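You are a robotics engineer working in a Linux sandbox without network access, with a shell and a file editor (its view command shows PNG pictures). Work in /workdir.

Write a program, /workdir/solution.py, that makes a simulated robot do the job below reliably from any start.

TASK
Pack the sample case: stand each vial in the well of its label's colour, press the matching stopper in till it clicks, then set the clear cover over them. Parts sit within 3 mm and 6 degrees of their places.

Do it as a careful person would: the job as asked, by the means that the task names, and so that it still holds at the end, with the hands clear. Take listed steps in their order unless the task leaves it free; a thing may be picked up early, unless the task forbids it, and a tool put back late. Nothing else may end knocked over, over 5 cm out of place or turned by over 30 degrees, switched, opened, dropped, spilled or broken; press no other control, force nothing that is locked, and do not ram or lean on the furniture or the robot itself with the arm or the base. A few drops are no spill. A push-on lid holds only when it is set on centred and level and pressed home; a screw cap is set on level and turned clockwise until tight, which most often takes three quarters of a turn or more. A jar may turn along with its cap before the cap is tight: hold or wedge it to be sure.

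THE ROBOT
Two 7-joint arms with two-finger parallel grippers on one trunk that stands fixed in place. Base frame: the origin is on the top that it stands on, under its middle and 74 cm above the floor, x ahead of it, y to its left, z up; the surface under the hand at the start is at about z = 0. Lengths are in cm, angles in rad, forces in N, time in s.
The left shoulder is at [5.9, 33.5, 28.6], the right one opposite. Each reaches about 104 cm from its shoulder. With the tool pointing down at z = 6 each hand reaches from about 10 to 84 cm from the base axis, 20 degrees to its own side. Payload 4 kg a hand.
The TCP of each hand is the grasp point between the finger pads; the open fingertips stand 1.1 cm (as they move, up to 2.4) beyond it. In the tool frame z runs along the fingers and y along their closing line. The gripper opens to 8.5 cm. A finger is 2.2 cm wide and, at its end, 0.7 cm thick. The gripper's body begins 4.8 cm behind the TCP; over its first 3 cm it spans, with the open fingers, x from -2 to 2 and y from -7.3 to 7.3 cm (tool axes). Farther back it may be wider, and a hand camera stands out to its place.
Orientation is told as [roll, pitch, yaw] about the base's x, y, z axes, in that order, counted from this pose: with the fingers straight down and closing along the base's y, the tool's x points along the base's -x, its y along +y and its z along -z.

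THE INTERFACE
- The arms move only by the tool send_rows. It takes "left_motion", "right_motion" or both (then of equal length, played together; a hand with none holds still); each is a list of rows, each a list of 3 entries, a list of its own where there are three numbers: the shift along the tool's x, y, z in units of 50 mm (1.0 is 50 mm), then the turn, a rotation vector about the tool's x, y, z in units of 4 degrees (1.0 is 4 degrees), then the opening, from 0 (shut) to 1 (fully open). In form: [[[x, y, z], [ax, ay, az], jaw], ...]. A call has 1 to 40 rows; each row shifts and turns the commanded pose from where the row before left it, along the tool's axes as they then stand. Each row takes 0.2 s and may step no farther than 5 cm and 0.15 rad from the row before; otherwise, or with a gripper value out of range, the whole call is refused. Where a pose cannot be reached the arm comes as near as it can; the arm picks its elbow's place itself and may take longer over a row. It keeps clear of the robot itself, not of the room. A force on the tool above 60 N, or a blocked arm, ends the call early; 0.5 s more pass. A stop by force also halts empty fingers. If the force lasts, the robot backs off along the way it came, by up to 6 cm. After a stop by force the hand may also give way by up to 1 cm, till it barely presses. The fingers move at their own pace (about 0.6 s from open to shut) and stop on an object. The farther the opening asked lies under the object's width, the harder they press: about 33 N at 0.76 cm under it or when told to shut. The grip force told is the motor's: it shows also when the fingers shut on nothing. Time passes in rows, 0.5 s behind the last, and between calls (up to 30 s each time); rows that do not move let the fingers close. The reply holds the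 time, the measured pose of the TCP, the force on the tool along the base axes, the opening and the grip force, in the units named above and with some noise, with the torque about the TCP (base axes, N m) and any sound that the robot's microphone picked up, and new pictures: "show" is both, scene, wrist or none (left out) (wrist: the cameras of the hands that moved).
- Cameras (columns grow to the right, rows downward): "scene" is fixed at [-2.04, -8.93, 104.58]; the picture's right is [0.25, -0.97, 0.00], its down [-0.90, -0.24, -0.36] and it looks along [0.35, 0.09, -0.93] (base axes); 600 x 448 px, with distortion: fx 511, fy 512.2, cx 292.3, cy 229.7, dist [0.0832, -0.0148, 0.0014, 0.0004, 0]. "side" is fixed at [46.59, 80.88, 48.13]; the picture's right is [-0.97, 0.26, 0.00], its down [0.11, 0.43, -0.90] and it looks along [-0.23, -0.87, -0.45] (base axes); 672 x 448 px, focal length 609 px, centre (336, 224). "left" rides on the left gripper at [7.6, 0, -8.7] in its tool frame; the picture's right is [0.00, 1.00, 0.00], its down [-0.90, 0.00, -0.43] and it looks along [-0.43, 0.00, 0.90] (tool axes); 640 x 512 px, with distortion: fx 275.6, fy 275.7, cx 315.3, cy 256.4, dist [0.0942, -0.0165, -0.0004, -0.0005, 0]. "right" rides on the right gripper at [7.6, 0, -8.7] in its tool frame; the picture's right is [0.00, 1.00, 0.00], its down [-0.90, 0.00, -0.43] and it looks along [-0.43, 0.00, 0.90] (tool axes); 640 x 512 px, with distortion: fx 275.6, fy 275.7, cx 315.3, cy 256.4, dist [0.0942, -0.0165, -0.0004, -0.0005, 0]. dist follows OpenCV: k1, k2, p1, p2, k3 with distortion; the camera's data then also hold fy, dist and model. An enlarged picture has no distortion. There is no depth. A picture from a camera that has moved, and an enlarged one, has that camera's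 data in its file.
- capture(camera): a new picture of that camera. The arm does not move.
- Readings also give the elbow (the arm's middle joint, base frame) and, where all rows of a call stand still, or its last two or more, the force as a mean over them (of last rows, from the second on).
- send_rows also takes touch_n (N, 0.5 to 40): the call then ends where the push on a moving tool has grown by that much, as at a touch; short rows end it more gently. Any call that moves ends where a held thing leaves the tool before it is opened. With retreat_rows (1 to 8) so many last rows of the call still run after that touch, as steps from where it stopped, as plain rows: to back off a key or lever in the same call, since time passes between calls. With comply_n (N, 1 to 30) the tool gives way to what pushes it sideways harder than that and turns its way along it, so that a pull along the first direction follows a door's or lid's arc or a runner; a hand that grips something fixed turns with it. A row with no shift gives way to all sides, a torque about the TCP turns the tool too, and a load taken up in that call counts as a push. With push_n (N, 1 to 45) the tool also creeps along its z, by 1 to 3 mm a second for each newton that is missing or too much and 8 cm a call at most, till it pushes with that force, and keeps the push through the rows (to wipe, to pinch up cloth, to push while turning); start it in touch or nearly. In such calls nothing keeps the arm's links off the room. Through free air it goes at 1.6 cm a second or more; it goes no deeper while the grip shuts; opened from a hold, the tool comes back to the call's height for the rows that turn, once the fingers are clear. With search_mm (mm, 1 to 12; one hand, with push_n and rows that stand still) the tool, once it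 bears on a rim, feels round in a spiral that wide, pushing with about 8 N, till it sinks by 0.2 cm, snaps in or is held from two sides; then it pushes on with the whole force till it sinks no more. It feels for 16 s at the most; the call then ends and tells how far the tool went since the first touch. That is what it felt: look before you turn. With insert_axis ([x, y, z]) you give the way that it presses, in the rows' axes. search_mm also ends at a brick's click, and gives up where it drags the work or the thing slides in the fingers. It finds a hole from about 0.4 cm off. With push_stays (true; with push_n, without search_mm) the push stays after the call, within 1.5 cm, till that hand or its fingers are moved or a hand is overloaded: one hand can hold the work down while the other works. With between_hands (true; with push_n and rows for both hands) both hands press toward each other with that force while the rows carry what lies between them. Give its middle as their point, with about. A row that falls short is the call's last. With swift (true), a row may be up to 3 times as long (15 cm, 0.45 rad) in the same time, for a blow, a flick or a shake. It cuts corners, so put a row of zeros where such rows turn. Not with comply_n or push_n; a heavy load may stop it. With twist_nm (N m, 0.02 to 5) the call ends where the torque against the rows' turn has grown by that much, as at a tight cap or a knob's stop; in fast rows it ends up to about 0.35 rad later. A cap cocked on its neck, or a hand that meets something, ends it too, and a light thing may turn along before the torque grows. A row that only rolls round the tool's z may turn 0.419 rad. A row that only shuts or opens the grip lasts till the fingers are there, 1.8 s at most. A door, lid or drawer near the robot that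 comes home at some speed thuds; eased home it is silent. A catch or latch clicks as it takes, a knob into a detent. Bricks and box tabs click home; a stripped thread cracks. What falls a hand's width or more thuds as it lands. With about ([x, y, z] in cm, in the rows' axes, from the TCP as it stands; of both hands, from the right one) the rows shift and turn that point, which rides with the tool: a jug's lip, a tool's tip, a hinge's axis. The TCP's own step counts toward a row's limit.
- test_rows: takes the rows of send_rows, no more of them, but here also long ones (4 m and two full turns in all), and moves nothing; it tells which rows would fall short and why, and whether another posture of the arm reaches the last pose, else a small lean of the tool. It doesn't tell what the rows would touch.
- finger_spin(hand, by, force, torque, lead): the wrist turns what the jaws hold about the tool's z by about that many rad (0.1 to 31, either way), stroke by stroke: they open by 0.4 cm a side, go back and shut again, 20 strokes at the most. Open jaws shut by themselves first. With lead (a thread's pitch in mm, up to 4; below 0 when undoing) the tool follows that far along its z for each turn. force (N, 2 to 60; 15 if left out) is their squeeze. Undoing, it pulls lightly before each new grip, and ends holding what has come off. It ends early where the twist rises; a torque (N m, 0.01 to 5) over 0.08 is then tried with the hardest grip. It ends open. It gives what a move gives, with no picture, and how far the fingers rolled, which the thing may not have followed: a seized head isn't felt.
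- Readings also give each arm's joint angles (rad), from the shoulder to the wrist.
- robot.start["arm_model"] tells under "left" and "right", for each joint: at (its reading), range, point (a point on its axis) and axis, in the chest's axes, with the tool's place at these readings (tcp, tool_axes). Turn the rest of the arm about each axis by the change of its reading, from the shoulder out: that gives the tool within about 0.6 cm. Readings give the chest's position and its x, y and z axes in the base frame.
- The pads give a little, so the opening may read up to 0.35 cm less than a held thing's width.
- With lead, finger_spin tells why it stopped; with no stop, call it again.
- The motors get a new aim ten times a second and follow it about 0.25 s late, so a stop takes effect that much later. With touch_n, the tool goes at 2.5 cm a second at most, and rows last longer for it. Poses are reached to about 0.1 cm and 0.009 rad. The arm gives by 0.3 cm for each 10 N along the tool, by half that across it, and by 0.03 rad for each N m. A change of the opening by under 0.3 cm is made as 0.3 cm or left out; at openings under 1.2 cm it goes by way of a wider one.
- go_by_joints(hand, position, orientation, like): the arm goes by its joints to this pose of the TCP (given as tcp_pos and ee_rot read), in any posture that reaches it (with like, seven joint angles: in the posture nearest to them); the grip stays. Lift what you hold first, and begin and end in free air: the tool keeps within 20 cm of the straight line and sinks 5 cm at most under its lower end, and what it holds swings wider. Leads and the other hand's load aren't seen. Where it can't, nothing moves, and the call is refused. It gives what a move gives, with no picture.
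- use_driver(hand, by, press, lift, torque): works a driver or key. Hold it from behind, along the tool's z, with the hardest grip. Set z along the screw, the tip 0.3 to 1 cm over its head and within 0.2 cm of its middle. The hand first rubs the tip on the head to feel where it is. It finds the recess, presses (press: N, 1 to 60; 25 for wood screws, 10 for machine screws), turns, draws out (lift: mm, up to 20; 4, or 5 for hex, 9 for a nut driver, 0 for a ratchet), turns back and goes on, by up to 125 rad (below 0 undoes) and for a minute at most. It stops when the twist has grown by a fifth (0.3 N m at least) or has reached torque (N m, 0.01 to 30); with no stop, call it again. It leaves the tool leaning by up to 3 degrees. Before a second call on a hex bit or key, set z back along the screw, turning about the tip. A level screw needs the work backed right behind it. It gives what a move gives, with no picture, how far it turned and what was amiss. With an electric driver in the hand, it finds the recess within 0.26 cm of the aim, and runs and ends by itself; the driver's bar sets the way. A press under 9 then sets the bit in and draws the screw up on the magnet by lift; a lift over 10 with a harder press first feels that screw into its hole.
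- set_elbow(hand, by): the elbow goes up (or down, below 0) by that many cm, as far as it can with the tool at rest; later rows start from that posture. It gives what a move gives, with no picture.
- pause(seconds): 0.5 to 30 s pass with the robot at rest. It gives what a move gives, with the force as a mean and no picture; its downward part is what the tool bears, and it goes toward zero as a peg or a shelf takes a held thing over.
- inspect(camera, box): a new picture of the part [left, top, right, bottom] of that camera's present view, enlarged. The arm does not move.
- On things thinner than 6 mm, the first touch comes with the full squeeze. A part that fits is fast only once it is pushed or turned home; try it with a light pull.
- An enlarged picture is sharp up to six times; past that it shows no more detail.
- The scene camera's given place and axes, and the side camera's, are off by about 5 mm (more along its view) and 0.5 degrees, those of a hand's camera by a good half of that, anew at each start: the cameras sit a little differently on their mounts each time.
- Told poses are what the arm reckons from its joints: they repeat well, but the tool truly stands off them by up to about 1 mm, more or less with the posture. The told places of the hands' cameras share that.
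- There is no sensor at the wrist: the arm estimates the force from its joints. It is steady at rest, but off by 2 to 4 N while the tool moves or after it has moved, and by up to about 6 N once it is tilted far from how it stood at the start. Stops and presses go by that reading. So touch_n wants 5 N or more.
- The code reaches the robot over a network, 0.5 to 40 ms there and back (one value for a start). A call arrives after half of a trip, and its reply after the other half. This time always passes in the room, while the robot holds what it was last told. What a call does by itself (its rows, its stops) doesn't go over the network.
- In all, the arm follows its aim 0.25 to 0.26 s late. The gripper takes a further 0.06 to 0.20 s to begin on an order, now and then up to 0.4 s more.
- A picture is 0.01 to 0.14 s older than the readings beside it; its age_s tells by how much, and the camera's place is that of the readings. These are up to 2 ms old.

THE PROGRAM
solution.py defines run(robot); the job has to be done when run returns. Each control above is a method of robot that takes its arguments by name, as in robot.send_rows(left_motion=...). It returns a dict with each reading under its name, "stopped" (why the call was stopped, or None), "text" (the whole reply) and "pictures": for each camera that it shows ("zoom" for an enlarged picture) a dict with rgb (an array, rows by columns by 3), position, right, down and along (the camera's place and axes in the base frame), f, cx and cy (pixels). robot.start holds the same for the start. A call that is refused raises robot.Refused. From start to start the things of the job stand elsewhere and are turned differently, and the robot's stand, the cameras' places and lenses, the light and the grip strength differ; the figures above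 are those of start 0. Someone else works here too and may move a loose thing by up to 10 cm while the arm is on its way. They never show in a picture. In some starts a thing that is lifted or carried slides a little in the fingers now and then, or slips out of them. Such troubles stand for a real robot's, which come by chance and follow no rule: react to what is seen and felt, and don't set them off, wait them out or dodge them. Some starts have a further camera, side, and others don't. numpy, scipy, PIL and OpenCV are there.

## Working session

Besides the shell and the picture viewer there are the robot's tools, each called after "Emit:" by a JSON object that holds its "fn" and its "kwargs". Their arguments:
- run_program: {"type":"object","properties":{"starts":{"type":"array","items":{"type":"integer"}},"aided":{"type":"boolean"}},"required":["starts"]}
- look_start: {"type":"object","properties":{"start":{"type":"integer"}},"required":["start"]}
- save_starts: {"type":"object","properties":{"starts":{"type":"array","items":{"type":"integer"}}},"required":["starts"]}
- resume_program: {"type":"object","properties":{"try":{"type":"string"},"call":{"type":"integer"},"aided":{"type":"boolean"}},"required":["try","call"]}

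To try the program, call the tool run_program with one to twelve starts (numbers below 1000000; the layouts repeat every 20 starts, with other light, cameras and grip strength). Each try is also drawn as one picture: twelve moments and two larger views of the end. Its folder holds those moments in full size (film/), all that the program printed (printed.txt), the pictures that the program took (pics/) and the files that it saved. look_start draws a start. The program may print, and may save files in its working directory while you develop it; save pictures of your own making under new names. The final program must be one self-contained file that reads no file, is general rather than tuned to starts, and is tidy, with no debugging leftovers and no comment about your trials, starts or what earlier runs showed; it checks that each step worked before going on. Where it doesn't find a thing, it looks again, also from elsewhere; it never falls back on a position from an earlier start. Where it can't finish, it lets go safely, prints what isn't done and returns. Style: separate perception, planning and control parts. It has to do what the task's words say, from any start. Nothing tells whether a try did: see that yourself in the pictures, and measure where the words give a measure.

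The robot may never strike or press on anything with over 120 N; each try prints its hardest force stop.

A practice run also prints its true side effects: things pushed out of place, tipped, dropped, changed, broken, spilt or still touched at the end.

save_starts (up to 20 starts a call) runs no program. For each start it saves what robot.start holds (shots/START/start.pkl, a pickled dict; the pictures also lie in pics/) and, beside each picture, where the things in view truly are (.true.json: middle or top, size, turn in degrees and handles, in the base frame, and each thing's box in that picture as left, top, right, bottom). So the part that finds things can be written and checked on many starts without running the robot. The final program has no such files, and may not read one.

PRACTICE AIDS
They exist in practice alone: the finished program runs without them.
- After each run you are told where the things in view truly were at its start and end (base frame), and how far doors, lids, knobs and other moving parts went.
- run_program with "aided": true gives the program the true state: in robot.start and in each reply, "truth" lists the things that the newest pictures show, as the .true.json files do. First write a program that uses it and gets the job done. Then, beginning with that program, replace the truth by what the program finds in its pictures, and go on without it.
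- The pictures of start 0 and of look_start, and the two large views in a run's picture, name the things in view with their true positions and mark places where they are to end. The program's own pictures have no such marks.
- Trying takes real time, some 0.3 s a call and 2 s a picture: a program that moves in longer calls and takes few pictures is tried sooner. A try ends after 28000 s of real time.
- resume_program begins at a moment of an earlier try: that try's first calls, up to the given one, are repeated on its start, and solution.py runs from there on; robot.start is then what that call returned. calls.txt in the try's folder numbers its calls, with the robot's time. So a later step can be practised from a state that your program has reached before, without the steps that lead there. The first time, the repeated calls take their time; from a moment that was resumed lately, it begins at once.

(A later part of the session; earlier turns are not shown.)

```bash
cd /workdir && cat dev/parts/30_plan.py
```

```text
# ======================================================================================
# Planning: what stands where, and which poses and routes keep clear of it
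# ======================================================================================

CRUISE_FLOOR = 10.4       # while travelling, hand and load stay above this: higher than any part stands
TRAY_RIM = 1.15           # and the fingertips go no lower than this, where they can help it
WALL_GAP = 17.0           # no wall is this near to where the parts have been laid out
STRAY_GAP = 0.6           # a hand may go this far past a part that has strayed
ELBOW_ROOM = 4.0          # the elbow keeps this far within the bounds, as it strays in a turn
STRAIGHT_WRIST = 0.3      # a wrist that is bent less than this may flip over
LONGEST_ROW, WIDEST_TURN = 4.4, 0.135

TABLE = np.array([(x, y, STOPPER_HEIGHT) for x in np.arange(-8, 61, 3.0) for y in np.arange(-75, 76, 3.0)])
KINDS = {"vial": COLOURS, "stopper": COLOURS, "cover": ("clear",)}       # in the order of packing


@dataclass(eq=False)
class Part:
    kind: str
    frame: Frame              # where it is; for a part in the hand, where it was taken from
    evidence: list            # its colour misfits in each look at it
    colour: str = "clear"
    clicked: bool = False

    def __str__(self):
        return f"{self.colour} {self.kind}"

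    @property
    def fallen(self):
        return self.kind != "cover" and self.frame.axis[2] < 0.97

    @property
    def misfits(self):
        return np.median(np.minimum(self.evidence, 30.0), axis=0)


class Scene:
    """What is known of the case and its parts."""

    def __init__(self, shoulders, hands):
        self.stand = stand_solids([shoulder[:2] for shoulder in shoulders])
        self.case = None
        self.wells = None
        self.loose, self.packed = [], []
        self.attempts = Counter()                                  # by each part's name
        self.grasps = []                                           # those that have been tried
        self.bare = np.zeros(len(TABLE), bool)                     # where the table has been seen to be flat
        self.bounds = np.array([(-7.0, -55.0), (59.0, 55.0)])      # where a hand is clear of the walls
        self.widen(hands, 8.0)

    def widen(self, places, margin):
        places = np.array(places).reshape(-1, 3)[:, :2]
        corners = np.concatenate([self.bounds, places - margin, places + margin])
        self.bounds = np.array([corners.min(0), corners.max(0)])

    def add(self, part, wall_gap=0.0):
        self.loose.append(part)
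        self.widen([part.frame.p], wall_gap)
        self.widen(part_skin(part.kind, part.frame), STRAY_GAP)

    def wanted(self, kind):
        """The colours of this kind that are not packed yet."""
        return [c for c in KINDS[kind] if not any((part.kind, part.colour) == (kind, c) for part in self.packed)]

    def named(self, kind):
        """Share out the wanted colours among the loose parts of a kind; gives those that got one that fits."""
        parts, colours = [part for part in self.loose if part.kind == kind], self.wanted(kind)
        if kind == "cover" or not parts:
            return parts[:len(colours)]
        misfits = np.array([part.misfits[[COLOURS.index(colour) for colour in colours]] for part in parts])
        named = []
        for row, column in zip(*linear_sum_assignment(misfits)):
            parts[row].colour = colours[column]
            named += [parts[row]] * bool(misfits[row, column] < 2 * WRONG_COLOUR)
        return named

    def unfound(self, kind):
        """The colours of this kind that are neither packed nor known to stand about."""
        found = [part.colour for part in self.named(kind)]
        return [colour for colour in self.wanted(kind) if colour not in found]

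    def forget_unnamed(self, kind):
        named = self.named(kind)
        self.loose = [part for part in self.loose if part.kind != kind or part in named]

    def ready_for(self, part):
        """Whether all is packed that has to go in before this part."""
        if part.kind == "cover":
            return not self.wanted("stopper")
        return part.kind == "vial" or part.colour not in self.wanted("vial")

    def times_tried(self, grasp):
        return sum(np.linalg.norm(grasp.p - old.p) < 2 and np.trace(grasp.R.T @ old.R) > 2.8 for old in self.grasps)

    def seat(self, part):
        """The part's frame when it is packed."""
        if part.kind == "cover":
            return raised(self.case, CASE_LEDGE)
        height = CASE_LEDGE + (VIAL_HEIGHT - PLUG_HEIGHT if part.kind == "stopper" else 0.0)
        return Frame(well_centres(self.case, height)[self.wells[part.colour]])

    def contents(self):
        return [(part.kind, self.case.inverse() @ part.frame) for part in self.packed if part.kind != "cover"]

    def move_case(self, case):
        self.case = case
        for part in self.packed:
            part.frame = self.seat(part)

    def case_solids(self):
        """The case with all that is packed."""
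        return [] if self.case is None else part_solids("case", self.case) + solids_of(self.packed)

    def floor(self, places):
        """The height of what a fallen part would rest on at these places."""
        height = np.full(places.shape[:-1], TRAY_FLOOR / 2)
        tops = [(self.case, CASE_SIZE)] + [(part.frame, COVER_SIZE) for part in self.loose if part.kind == "cover"]
        for frame, size in tops:
            height[(np.abs(frame.local(places)[..., :2]) < np.array(size[:2]) / 2).all(-1)] = frame.p[2] + size[2]
        return height

    def behind_stand(self, view):
        """The view with the robot's stand blanked."""
        return view.without(self.stand, above=STOPPER_HEIGHT + 0.8)

    def space(self, but=None, further=()):
        loose = solids_of(part for part in self.loose if part is not but)
        return Space(self.stand + self.case_solids() + loose + list(further), self.bounds)


def solids_of(parts):
    return [solid for part in parts for solid in part_solids(part.kind, part.frame)]


def tool_frame(position, yaw, tilt=0.0):
    return Frame(position, turned(yaw, tilt) @ TOOL_DOWN)


def tilt_of(tool):
    return np.arctan2(-tool.axis @ heading(tool.yaw), -tool.axis[2])


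def raised(frame, by):
    return Frame(frame.p + by * UP, frame.R)


def straight(start, goal, step=3.0):
    """Frames along the straight way from start to goal."""
    turn = Rotation.from_matrix(goal.R @ start.R.T).as_rotvec()
    count = int(max(np.linalg.norm(goal.p - start.p) / step, np.linalg.norm(turn) / WIDEST_TURN)) + 1
    return [Frame(start.p + share * (goal.p - start.p), Rotation.from_rotvec(share * turn).as_matrix() @ start.R)
            for share in np.linspace(0, 1, count + 1)[1:]]


@lru_cache(maxsize=None)
def hand_skin(opening):
    """Points on the hand, in the tool's frame."""
    tool = Frame((0, 0, 0))
    solids = finger_solids(tool, opening) + housing_solids(tool)
    return np.concatenate([solid.skin(np.clip(solid.half.max() / 2, 0.75, 2.4)) for solid in solids])


def part_skin(kind, frame):
    return np.concatenate([solid.skin(0.9) for solid in part_solids(kind, frame)])


class Space:
    """The room that is left for one hand."""

    def __init__(self, solids, bounds):
        self.solids = solids
        self.low, self.high = bounds

    def leeway(self, point):
        """How far a point is within the bounds."""
        return min(*(point[:2] - self.low), *(self.high - point[:2]))

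    def clearance(self, tool, skin):
        """The least distance from these points of the tool to anything, up to 3 cm."""
        points = tool.place(skin)
        low, high = points.min(0), points.max(0)
        least = min(3.0, self.leeway(low), self.leeway(high))
        for solid in self.solids:
            gap = np.linalg.norm(solid.frame.p - np.clip(solid.frame.p, low, high)) - np.linalg.norm(solid.half)
            if gap < least:
                least = min(least, solid.distance(points).min())
        return least

    def in_sight(self, eye, point):
        ray = point + np.arange(2.0, 14.0, 0.7)[:, None] * unit(eye - point)
        return all(solid.distance(ray).min() > 0.7 for solid in self.solids)


class Reach:
    """One arm's workspace, told by the wrist's bearing and distance from the shoulder.

    The twist is the tool's yaw less that bearing; the last joint is in mid-range at a twist of pi.
    """

    def __init__(self, shoulder):
        self.shoulder = np.array(shoulder, float)

    def bearing(self, point):
        return np.arctan2(point[1] - self.shoulder[1], point[0] - self.shoulder[0])

    def polar(self, tool, twist_near=np.pi):
        wrist = tool.p - WRIST * tool.axis
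        bearing = self.bearing(wrist)
        twist = twist_near + wrap(tool.yaw - bearing - twist_near)
        return np.array([bearing, np.linalg.norm((wrist - self.shoulder)[:2]), tool.p[2], twist, tilt_of(tool)])

    def tool(self, bearing, distance, height, twist, tilt):
        tool = tool_frame((0, 0, 0), bearing + twist, tilt)
        position = self.shoulder + distance * heading(bearing) + WRIST * tool.axis
        return Frame((*position[:2], height), tool.R)

    def posture(self, tool):
        """The seven joints' angles with the elbow at its highest, each counted the right-handed way round."""
        wrist = tool.p - WRIST * tool.axis - self.shoulder
        stretch, bearing = np.linalg.norm(wrist), np.arctan2(wrist[1], wrist[0])
        corners = np.arccos(np.clip((stretch ** 2 + LINKS ** 2 - LINKS[::-1] ** 2) / (2 * stretch * LINKS), -1, 1))
        lean, dip = np.arccos(wrist[2] / stretch) + corners * (-1, 1)
        hand = turned(bearing, dip).T @ tool.R
        way = -1 if hand[0, 2] < np.cos(2.0) * abs(hand[1, 2]) else 1          # the wrist bends down or up
        return np.array([bearing, lean, 0.0, dip - lean, np.arctan2(way * hand[1, 2], way * hand[0, 2]),
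                         np.arctan2(way * np.hypot(*hand[:2, 2]), hand[2, 2]),
                         np.arctan2(-way * hand[2, 1], way * hand[2, 0])])

    def elbow(self, tool):
        return self.shoulder + LINKS[0] * turned(*self.posture(tool)[:2])[:, 2]

    def suits_wrist(self, tool, slack=0.0):
        """Whether the wrist is clear of its stops, and of where it may flip over."""
        roll, bend, spin = self.posture(tool)[4:]
        return (np.abs([roll, bend, spin]) - slack < (1.55 if bend > STRAIGHT_WRIST else 0.7, 2.0, 2.35)).all()

    def holds(self, tool):
        bearing, distance, _, twist, _ = self.polar(tool)
        stretch = np.linalg.norm(tool.p - WRIST * tool.axis - self.shoulder)
        return (abs(bearing) < 2.2 and distance > 20 and 25.3 < stretch < 69 and abs(twist - np.pi) < 2.35
                and self.suits_wrist(tool) and abs(self.posture(tool)[5]) > STRAIGHT_WRIST)

    def arc(self, start, end):
        """Frames from one set of polar values to another, spaced as widely as rows may be."""
        frames = [self.tool(*q) for q in np.linspace(start, end, 9)]
        steps = [a.inverse() @ b for a, b in zip(frames, frames[1:])]
        rows = max(max(np.linalg.norm(step.p) / LONGEST_ROW, Rotation.from_matrix(step.R).magnitude() / WIDEST_TURN)
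                   for step in steps)
        return [self.tool(*q) for q in np.linspace(start, end, int(8 * rows) + 2)[1:]]

    def stages(self, start, path):
        """Cuts a path into slices that fit into a call and twist the hand little: the elbow strays as it twists."""
        twists = np.unwrap([self.polar(frame)[3] for frame in [start] + path])
        first = 0
        for last in range(1, len(path) + 1):
            twisted = abs(twists[last] - twists[first]) > 1.2 and abs(twists[-1] - twists[last]) > 0.3
            if twisted or last in (first + 40, len(path)):
                yield slice(first, last)
                first = last

    def _unbending(self, stop):
        """Polar values that lead from these to a wrist that is bent down; it passes straight only untwisted."""
        if self.posture(self.tool(*stop))[5] > STRAIGHT_WRIST:
            return [stop]
        bearing, _, height, _, tilt = stop
        return [stop, np.array([bearing, 26.0, height, np.pi, tilt]), np.array([bearing, 36.0, height, np.pi, 0.0])]

    def routes(self, start, twist, goal, skin, space):
        """Clear ways up, round the shoulder and down to the goal: the plain and low ones first.

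        A way that is not plain does its swing, its stretch or its twist before or after the rest.
        """
        sag = max(-(skin @ frame.R[2]).min() for frame in (start, goal))
        lowest = max(CRUISE_FLOOR + sag, min(start.p[2], goal.p[2]))
        needed = min(0.8, space.clearance(start, skin) - 0.1, space.clearance(goal, skin) - 0.1)
        elbow_room = min(ELBOW_ROOM, space.leeway(self.elbow(start)) - 1.0)
        slack = 0.4 if self.suits_wrist(start, 0.3) else np.inf

        def passable(frame):
            return (self.suits_wrist(frame, slack) and space.leeway(self.elbow(frame)) > elbow_room
                    and space.clearance(frame, skin) > needed)

        for swing, stretch, turn in sorted(product((0.5, 0, 1), repeat=3), key=lambda shares: -shares.count(0.5)):
            for level in lowest + np.array([0.0, 2.0, 5.0, 11.0]):
                first, last = (self._unbending(self.polar(raised(frame, max(level - frame.p[2], 0.0)), twist_near))
                               for frame, twist_near in ((start, twist), (goal, np.pi)))
                via = first[-1] + (last[-1] - first[-1]) * (swing, stretch, 0.5, turn, turn)
                stops = first + ([] if swing == stretch == turn else [via]) + last[::-1]
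                legs = [straight(start, self.tool(*stops[0])), *map(self.arc, stops, stops[1:]),
                        straight(self.tool(*stops[-1]), goal)]
                if all(map(passable, chain(*legs))):
                    yield [frame for leg in legs for frame in (leg + leg[-1:] if len(leg) > 1 else leg)]
                    break


YAWS = np.arange(0, 2 * np.pi, np.pi / 18)


def grasp_pose(part, yaw, tilt):
    """The tool's frame with the pads on the part."""
    if part.fallen:
        return pickup_pose(part, yaw, tilt)
    point = part.frame.place(GRIP_HEIGHTS[part.kind] * UP)
    depth = {"vial": 1.0, "stopper": 0.35, "cover": 0.6}[part.kind]
    if part.kind == "stopper":
        point[2] = max(TRAY_RIM + 0.5 * abs(np.sin(tilt)), part.frame.p[2] + PLUG_HEIGHT + 0.2) + depth
    tool = tool_frame(point, yaw, tilt)
    return Frame(point - (FINGERTIP - depth) * tool.axis, tool.R)


def pickup_pose(part, yaw, tilt):
    """The same for a fallen part: the fingertips' lower corner goes down beside it, nearly to the table."""
    level = Frame(part.frame.place(GRIP_HEIGHTS[part.kind] * UP), turned(yaw))
    skin = level.local(part_skin(part.kind, part.frame))
    depth = min(1.05, -skin[:, 2].min() - 0.2)
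    back = min(1.1 * np.cos(tilt), 0.5 * depth / max(abs(np.tan(tilt)), 1e-3))
    side = -1.0 if tilt < 0 else 1.0
    corner = level.place((side * back, (skin[:, 1].min() + skin[:, 1].max()) / 2, -depth))
    return tool_frame(corner, yaw, tilt) @ Frame((1.1 * side, 0.0, -FINGERTIP))


def opening_for(part, yaw):
    """How far the fingers open to reach round a part."""
    width = np.ptp(part_skin(part.kind, part.frame) @ turned(yaw)[:, 1]) if part.fallen else 0.0
    return max(WORK_OPENING, round(width + 0.9, 1))


def grip_between(tool, part):
    """The grip that the pads give on a part; one that stands is centred by them."""
    grip = tool.inverse() @ part.frame
    return grip if part.fallen else Frame(grip.p * (1, 0, 1), grip.R)


def seating_pose(seat, grip, yaw):
    """The tool's frame that stands the held part at the seat, turned to this yaw."""
    return Frame(seat.p, turned(yaw)) @ grip.inverse()


def resting_tilt(grip):
    """The tool's best tilt for setting a held part down, and about how many right angles it then is from upright.

    A part is let go near one of its steady postures: on its foot, on its side or on its head.
    """
    tilts = np.arange(-0.62, 0.96, 0.02)
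    leans = np.arccos(np.clip(grip.axis[0] * np.sin(tilts) - grip.axis[2] * np.cos(tilts), -1, 1))
    turns = np.interp(leans, (0, 0.25, 0.5, 1.0, 1.57, 1.85, 2.3, 2.85, np.pi),
                      (0, 0.25, 1.6, 1.1, 1.0, 1.2, 2.4, 2.1, 2.0)) + 0.1 * np.abs(tilts)
    return tilts[turns.argmin()], turns.min()


def rank_poses(poses, reach, twist, space, extra_cost, opening=WORK_OPENING):
    """The poses that the arm reaches with its hand clear, the best first, each with its cost."""
    ranked, skin = [], hand_skin(opening)
    for tool in filter(reach.holds, poses):
        clearance = min(space.clearance(tool, skin), tool.place(skin[skin[:, 2] < -3])[:, 2].min() - TRAY_RIM)
        leeway = space.leeway(reach.elbow(tool)) - ELBOW_ROOM
        if clearance > 0.05 and leeway > 0:
            new_twist = reach.polar(tool)[3]
            cost = 4 * max(0.9 - clearance, 0) + 0.15 * max(8 - leeway, 0)
            cost += 0.1 * abs(new_twist - twist) + 0.05 * (new_twist - np.pi) ** 2
            ranked.append((cost + extra_cost(tool), tool))
    return by_cost(ranked)


def by_cost(entries):
    return sorted(entries, key=lambda entry: entry[0])


def rank_grasps(part, reach, twist, space):
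    """Ways to take a part: straight from above if there is room, else with the tool leaning."""
    if part.fallen:
        return rank_pickups(part, reach, twist, space)
    ranked = []
    for lean in (0.0, 0.15, 0.3, 0.45, 0.6, 0.75):
        if ranked and ranked[0][0] < 5 * lean + 0.5:
            break
        yaws = part.frame.yaw + np.arange(4) * np.pi / 2 if part.kind == "cover" else YAWS
        poses = [grasp_pose(part, yaw, tilt) for yaw in yaws for tilt in {lean, -lean}]
        ranked = by_cost(ranked + rank_poses(poses, reach, twist, space, lambda tool: 5 * lean))
    return ranked


def rank_pickups(part, reach, twist, space):
    """Ways to take a fallen part: a tool that leans toward its top can turn it up, any other can move it."""
    def work_left(tool):
        return 3.0 * resting_tilt(grip_between(tool, part))[1] + 0.5 * (tilt_of(tool) < -0.3)

    turns = np.arange(4) * np.pi / 2 if part.kind == "vial" else YAWS[::3]
    ranked = []
    for yaw in np.arctan2(part.frame.axis[1], part.frame.axis[0]) + turns:
        poses = [pickup_pose(part, yaw, tilt) for tilt in (0.95, 0.8, 0.55, 0.25, 0.0, -0.25, -0.45, -0.62)]
        ranked += rank_poses(poses, reach, twist, space, work_left, opening_for(part, yaw))
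    return by_cost(ranked)


def rank_restings(part, grip, spots, reach, twist, space):
    """Ways to set a held part down at a free spot, as far upright as can be and handy to take again."""
    def crampedness(spot):
        outlying = max(abs(spot[0] - 34) - 8, 0) + max(abs(spot[1]) - 32, 0)
        room = space.clearance(Frame(spot), level_circles(UP, (2.0, 4.5, 7.0), 16)[0])
        return 0.2 * outlying - 0.6 * room + 0.03 * np.linalg.norm(spot - part.frame.p)

    def handiness(tool):
        return min([20.0] + [cost for cost, _ in rank_grasps(Part(part.kind, tool @ grip, []), reach, twist, space)])

    free = [spot for spot in spots * (1, 1, 0) if space.clearance(Frame(spot), level_circles(UP, (2, 4), 12)[0]) > 1.2]
    tilt = resting_tilt(grip)[0]
    held = tool_frame((0, 0, 0), 0.0, tilt) @ grip
    base = np.append(held.place(MIDDLES[part.kind] * UP)[:2], part_skin(part.kind, held)[:, 2].min())
    poses = (tool_frame(spot + TRAY_FLOOR * UP - turned(yaw) @ base, yaw, tilt)
             for spot, yaw in product(sorted(free, key=crampedness)[::2], YAWS[::3]))
    ranked = rank_poses(islice(filter(reach.holds, poses), 150), reach, twist, space,
                        lambda tool: crampedness(tool.p * (1, 1, 0)), FULL_OPENING)
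    return by_cost((cost + handiness(tool), tool) for cost, tool in ranked[:24])


def rank_seatings(kind, seat, grip, case, reach, twist, space):
    """Ways to seat the held part; those are better that bring the camera over the case."""
    def poor_view(tool):
        return 0.06 * np.linalg.norm((tool.place(CAMERA_SEAT) - case.p)[:2])

    yaws = seat.yaw + np.array([0, np.pi]) if kind == "cover" else YAWS
    return rank_poses([seating_pose(seat, grip, yaw) for yaw in yaws], reach, twist, space, poor_view)


def rank_presses(top, reach, twist, space):
    """Ways to set the shut fingertips on a point."""
    return rank_poses([tool_frame(top + FINGERTIP * UP, yaw) for yaw in YAWS], reach, twist, space, lambda tool: 0.0)


def viewpoints(reach, target, twist, height, slant=0.25):
    """Poses that show the target from a camera at this height, those nearest to this twist first."""
    for tilt, change in product((0.0, -0.25, -0.5), (0.0, 0.4, -0.4, 0.8, -0.8)):
        yaw = reach.bearing(target) + twist + change
        eye = np.append(target[:2], height) - height * np.tan(max(slant, 0.25 - 0.8 * tilt)) * heading(yaw)
        tool = tool_frame(eye, yaw, tilt)
        tool = Frame(eye - tool.R @ CAMERA_SEAT, tool.R)
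        if reach.holds(tool):
            yield tool


def lookouts(reach):
    """Poses all over an arm's workspace from which to look at the table."""
    grid = product(np.arange(-1.9, 2.0, 0.32), (26.5, 36, 47), (21.0,), np.linspace(0.9, 5.4, 7), (0.0, -0.45))
    return [tool for tool in (reach.tool(*q) for q in grid) if reach.holds(tool)]


def slants_in(view):
    """How slantwise a view shows each point of TABLE; not a number where it doesn't show well."""
    rays = view.camera.p - TABLE
    slants = rays[:, :2] / rays[:, 2:]
    shows = view.sees(level_circles(TABLE, (1.5,), 4)[0]).all(1) & (np.linalg.norm(slants, axis=1) < 1.05)
    return np.where(shows[:, None], slants, np.nan)


class Search:
    """Keeps account of the sides from which the table round a focus has been seen."""

    def __init__(self, focus, spread):
        self.worth = self._round(focus, spread)
        self.seen = []

    @staticmethod
    def _round(place, spread):
        return np.exp(-0.5 * (np.linalg.norm(TABLE[:, :2] - place[:2], axis=1) / spread) ** 2)

    def _fresh(self, slants):
        fresh = np.isfinite(slants[..., 0])
        for seen in self.seen:
            fresh &= ~(np.linalg.norm(slants - seen, axis=-1) < 0.4)
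        return fresh

    def note(self, view):
        slants = slants_in(view)
        self.worth = self.worth * np.where(self._fresh(slants), 0.45, 1.0)
        self.seen.append(slants)

    def gains(self, slants, leads):
        """What views with these slants are worth; more if they show the places where something was sighted."""
        return self._fresh(slants) @ sum((4 * self._round(lead, 2.0) for lead in leads), self.worth)
```

```bash
cd /workdir && cat dev/parts/40_control.py
```

```text
# ======================================================================================
# Control: the arms, their grippers and their cameras
# ======================================================================================

TOUCH = 8.0               # N: ends a guarded move
ELBOW_STRAY = 8.0         # from its highest place, before it is lifted


class Setback(Exception):
    """A step did not go as planned."""


class NoWay(Setback):
    """An arm cannot get to where it should, and has not set out."""


class Rig:
    """The robot and its latest readings."""

    def __init__(self, robot):
        self.robot = robot
        self.readings = robot.start
        self.arms = {side: Arm(self, side) for side in ("left", "right")}

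    def move(self, control, **orders):
        try:
            self.readings = getattr(self.robot, control)(**orders)
        except self.robot.Refused as refusal:
            raise Setback(f"a move was refused ({refusal})") from refusal
        return self.readings

    def other(self, arm):
        return self.arms["right" if arm.side == "left" else "left"]


class Arm:
    """One arm. Every move starts from the measured pose, so that errors don't add up."""

    def __init__(self, rig, side):
        self.rig, self.side = rig, side
        self.sign = 1 if side == "left" else -1
        start = rig.robot.start
        self.reach = Reach(np.add(start["arm_model"][side]["point"][0], start["chest position"]) * (1, 1, 0)
                           + start["chest position"][2] * UP)
        self.jaw = self.opening
        self.mount = Frame((0, 0, 0))
        self.white = None
        self.parked = False
        self.load, self.grip = None, None
        self.first_view = View(start["pictures"][side]).without(finger_solids(self.tool, FULL_OPENING))
        self.camera_seat = self.tool.inverse() @ self.first_view.camera

    def _reading(self, name):
        return self.rig.readings[f"{self.side}_{name}"]

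    @property
    def tool(self):
        axes = Rotation.from_euler("xyz", self._reading("ee_rot")).as_matrix() @ TOOL_DOWN
        return Frame(self._reading("tcp_pos"), axes)

    @property
    def opening(self):
        return self._reading("opening")

    @property
    def twist(self):
        return self.reach.polar(self.tool, np.pi - self.sign * self._reading("joint angles")[6])[3]

    @property
    def plain_posture(self):
        return self.reach.posture(self.tool) * (-self.sign, 1, 1, 1, self.sign, 1, self.sign)

    @property
    def wound_up(self):
        """Whether the joints have drifted far from the plain posture, as they do when the hand twists."""
        return np.abs(self._reading("joint angles") - self.plain_posture).max() > 0.55

    @property
    def holds_something(self):
        return self.jaw == 0 and self.opening > 1.5

    def grips(self, kind):
        """Whether the fingers have shut on the width of a standing part."""
        return -0.4 < self.opening - GRIP_WIDTHS[kind] < 0.25

    def solids(self):
        """The hand and the upper arm."""
        upper_arm = along(self._reading("elbow") - self.reach.shoulder, self.reach.shoulder)
        hand = finger_solids(self.tool, self.opening) + housing_solids(self.tool)
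        return hand + [cylinder(upper_arm, 6.5, 0, LINKS[0])]

    def skin(self):
        """Points on the hand and its load, in the tool's frame."""
        hand = hand_skin(round(max(self.opening, self.jaw), 1))
        return hand if self.load is None else np.concatenate([hand, part_skin(self.load.kind, self.grip)])

    def _rows(self, path):
        rows, jaw = [], float(np.clip(self.jaw / FULL_OPENING, 0, 1))
        for before, after in zip([self.tool] + path, path):
            step = before.inverse() @ after
            turn = Rotation.from_matrix(step.R).as_rotvec(degrees=True)
            rows.append([(step.p / 5).tolist(), (turn / 4).tolist(), jaw])
        return rows

    def _send(self, rows, **options):
        self.parked = False
        return self.rig.move("send_rows", **{f"{self.side}_motion": rows}, **options)

    def can_follow(self, path):
        sparse = [path[i] for i in np.unique(np.linspace(0, len(path) - 1, 40).round().astype(int))]
        try:
            reply = self.rig.robot.test_rows(**{f"{self.side}_motion": self._rows(sparse)})
        except self.rig.robot.Refused:
            return False
        return not any("fall short" in key for key in reply)

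    def follow(self, path):
        """Move through free air. The last step is kept short, so that the arm arrives exactly."""
        before, goal = ([self.tool] + path)[-2:]
        near = straight(goal, before, 0.3)[0] if np.linalg.norm(goal.p - before.p) > 0.4 else goal
        path = path[:-1] + [near, goal, goal]
        rows = self._rows(path)
        for stage in self.reach.stages(self.tool, path):
            if self._send(rows[stage])["stopped"]:
                raise Setback(f"the {self.side} arm was stopped on its way")
            self.lift_elbow()
        if np.linalg.norm(self.tool.p - goal.p) > 2.0:
            raise Setback(f"the {self.side} arm fell short")

    def rise(self, by):
        if by > 0.2:
            self.follow(straight(self.tool, raised(self.tool, by), 2.0))

    def lift_elbow(self):
        """Bring the elbow back toward its highest place, if it has strayed from there."""
        if np.linalg.norm(self._reading("elbow") - self.reach.elbow(self.tool)) > ELBOW_STRAY:
            print("  elbow", self.side, self._reading("joint angles"), self._reading("elbow"), self.tool.p)  # dev
            with suppress(Setback):
                self.rig.move("set_elbow", hand=self.side, by=30)
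            print("     ->", self.side, self._reading("joint angles"), self._reading("elbow"), self.tool.p)  # dev

    def unwind(self):
        """Go by the joints to the plain posture for the tool's pose."""
        print("  unwind", self.side, self._reading("joint angles"), self.plain_posture.round(2), self.tool.p)  # dev
        with suppress(Setback):
            self.rig.move("go_by_joints", hand=self.side, position=self._reading("tcp_pos"),
                          orientation=self._reading("ee_rot"), like=self.plain_posture.tolist())
        print("     ->", self.side, self._reading("joint angles"), self._reading("elbow"), self.tool.p)  # dev

    def lower(self, goal):
        """Line up above the goal, then go straight down to it or to a touch. Tells how far above it the hand ends."""
        above = raised(goal, max(self.tool.p[2] - goal.p[2] - 0.3, 0.0))
        rows = self._rows(straight(self.tool, above, 0.5) + straight(above, goal, 0.5))
        for first in range(0, len(rows), 40):
            if self._send(rows[first:first + 40], touch_n=TOUCH)["stopped"]:
                break
        return self.tool.p[2] - goal.p[2]

    def set_jaw(self, opening):
        self.jaw = opening
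        self._send(self._rows([self.tool] * 3))

    def release(self):
        self.set_jaw(max(WORK_OPENING, self.opening + 0.9))

    def push(self, force, search_mm=None):
        """Press straight down with this force; with search_mm, feel round for the way in first. Tells of a click."""
        options = {"search_mm": search_mm} if search_mm else {}
        if abs(tilt_of(self.tool)) > 0.05:
            options["insert_axis"] = (-UP @ self.tool.R).tolist()
        heard = str(self._send(self._rows([self.tool] * 5), push_n=force, **options).get("heard"))
        return "snap" in heard or "click" in heard

    def unload(self):
        """Note that the part leaves the hand, and where."""
        if self.load is not None:
            self.load.frame = self.tool @ self.grip
        self.load = None

    def _view(self, picture, scale=1.0):
        view = View(picture, scale)
        view.camera = view.camera @ self.mount
        if self.white is not None:
            view.white = self.white
        return view

    def foresee(self, pose):
        """A view that tells what would be in sight from a pose."""
        view = copy(self.first_view)
        view.camera = pose @ self.camera_seat
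        return view

    def look(self):
        """A view from the hand's camera, with both hands blanked."""
        view = self._view(self.rig.robot.capture(camera=self.side)["pictures"][self.side])
        return view.without(finger_solids(self.tool, self.opening) + self.rig.other(self).solids())

    def look_closely(self, point):
        """An enlarged view of a point, shrunk again to lessen the grain."""
        middle = np.clip(self.foresee(self.tool).project(point), (76, 61), (563, 450)).round()
        reply = self.rig.robot.inspect(camera=self.side, box=[int(v) for v in (*(middle - (75, 60)), *(middle + (75, 60)))])
        return self._view(reply["pictures"]["zoom"], 0.42).without(finger_solids(self.tool, self.opening))

    def look_at_fingers(self):
        """An enlarged view of what lies between the fingers."""
        reply = self.rig.robot.inspect(camera=self.side, box=[225, 215, 405, 359])
        return self._view(reply["pictures"]["zoom"]).without(finger_solids(self.tool, self.opening + 0.1), 1)


class Pilot:
    """Takes the hands from place to place, one at a time and clear of all that is known."""

    def __init__(self, rig, scene):
        self.rig, self.scene = rig, scene

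    def travel(self, arm, poses, hover=0.0):
        """Go to the first of the poses that the arm can get to, or to this height above it; gives that pose."""
        self.park(self.rig.other(arm))
        return self._travel(arm, poses, hover)

    def park(self, arm):
        if not arm.parked:
            spot = (42.0, 42.0 * arm.sign, 28.0)
            twists = sorted((np.pi, np.pi + 0.9, np.pi - 0.9), key=lambda twist: abs(twist - arm.twist))
            self._travel(arm, [tool_frame(spot, arm.reach.bearing(spot) + twist) for twist in twists], 0.0)
            arm.parked = True

    def _travel(self, arm, poses, hover):
        space = self.scene.space(further=self.rig.other(arm).solids())
        self._unwind(arm, space)
        skin = arm.skin()
        clear = (pose for pose in poses if space.clearance(raised(pose, hover), skin) > 0.05)
        for pose in islice(clear, 12):
            goal = raised(pose, hover)
            for path in islice(arm.reach.routes(arm.tool, arm.twist, goal, skin, space), 2):
                if arm.can_follow(path + straight(goal, pose)):
                    arm.follow(path)
                    return pose
        raise NoWay(f"the {arm.side} arm found no way")

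    @staticmethod
    def _unwind(arm, space):
        """Let an arm that is wound up take its plain posture, if its hand is empty and has room to sway."""
        climb = max(17.0 - arm.tool.p[2], 0.0)
        if arm.wound_up and arm.load is None and space.clearance(raised(arm.tool, climb), arm.skin()) > 2.5:
            arm.rise(climb)
            arm.unwind()

    def look_from(self, arm, poses, closely_at=None):
        if arm.load is None:
            arm.jaw = FULL_OPENING
        self.travel(arm, poses)
        return self.scene.behind_stand(arm.look() if closely_at is None else arm.look_closely(closely_at))

    def look_at(self, arm, target, twist, height):
        return self.look_from(arm, viewpoints(arm.reach, target, twist, height))
```

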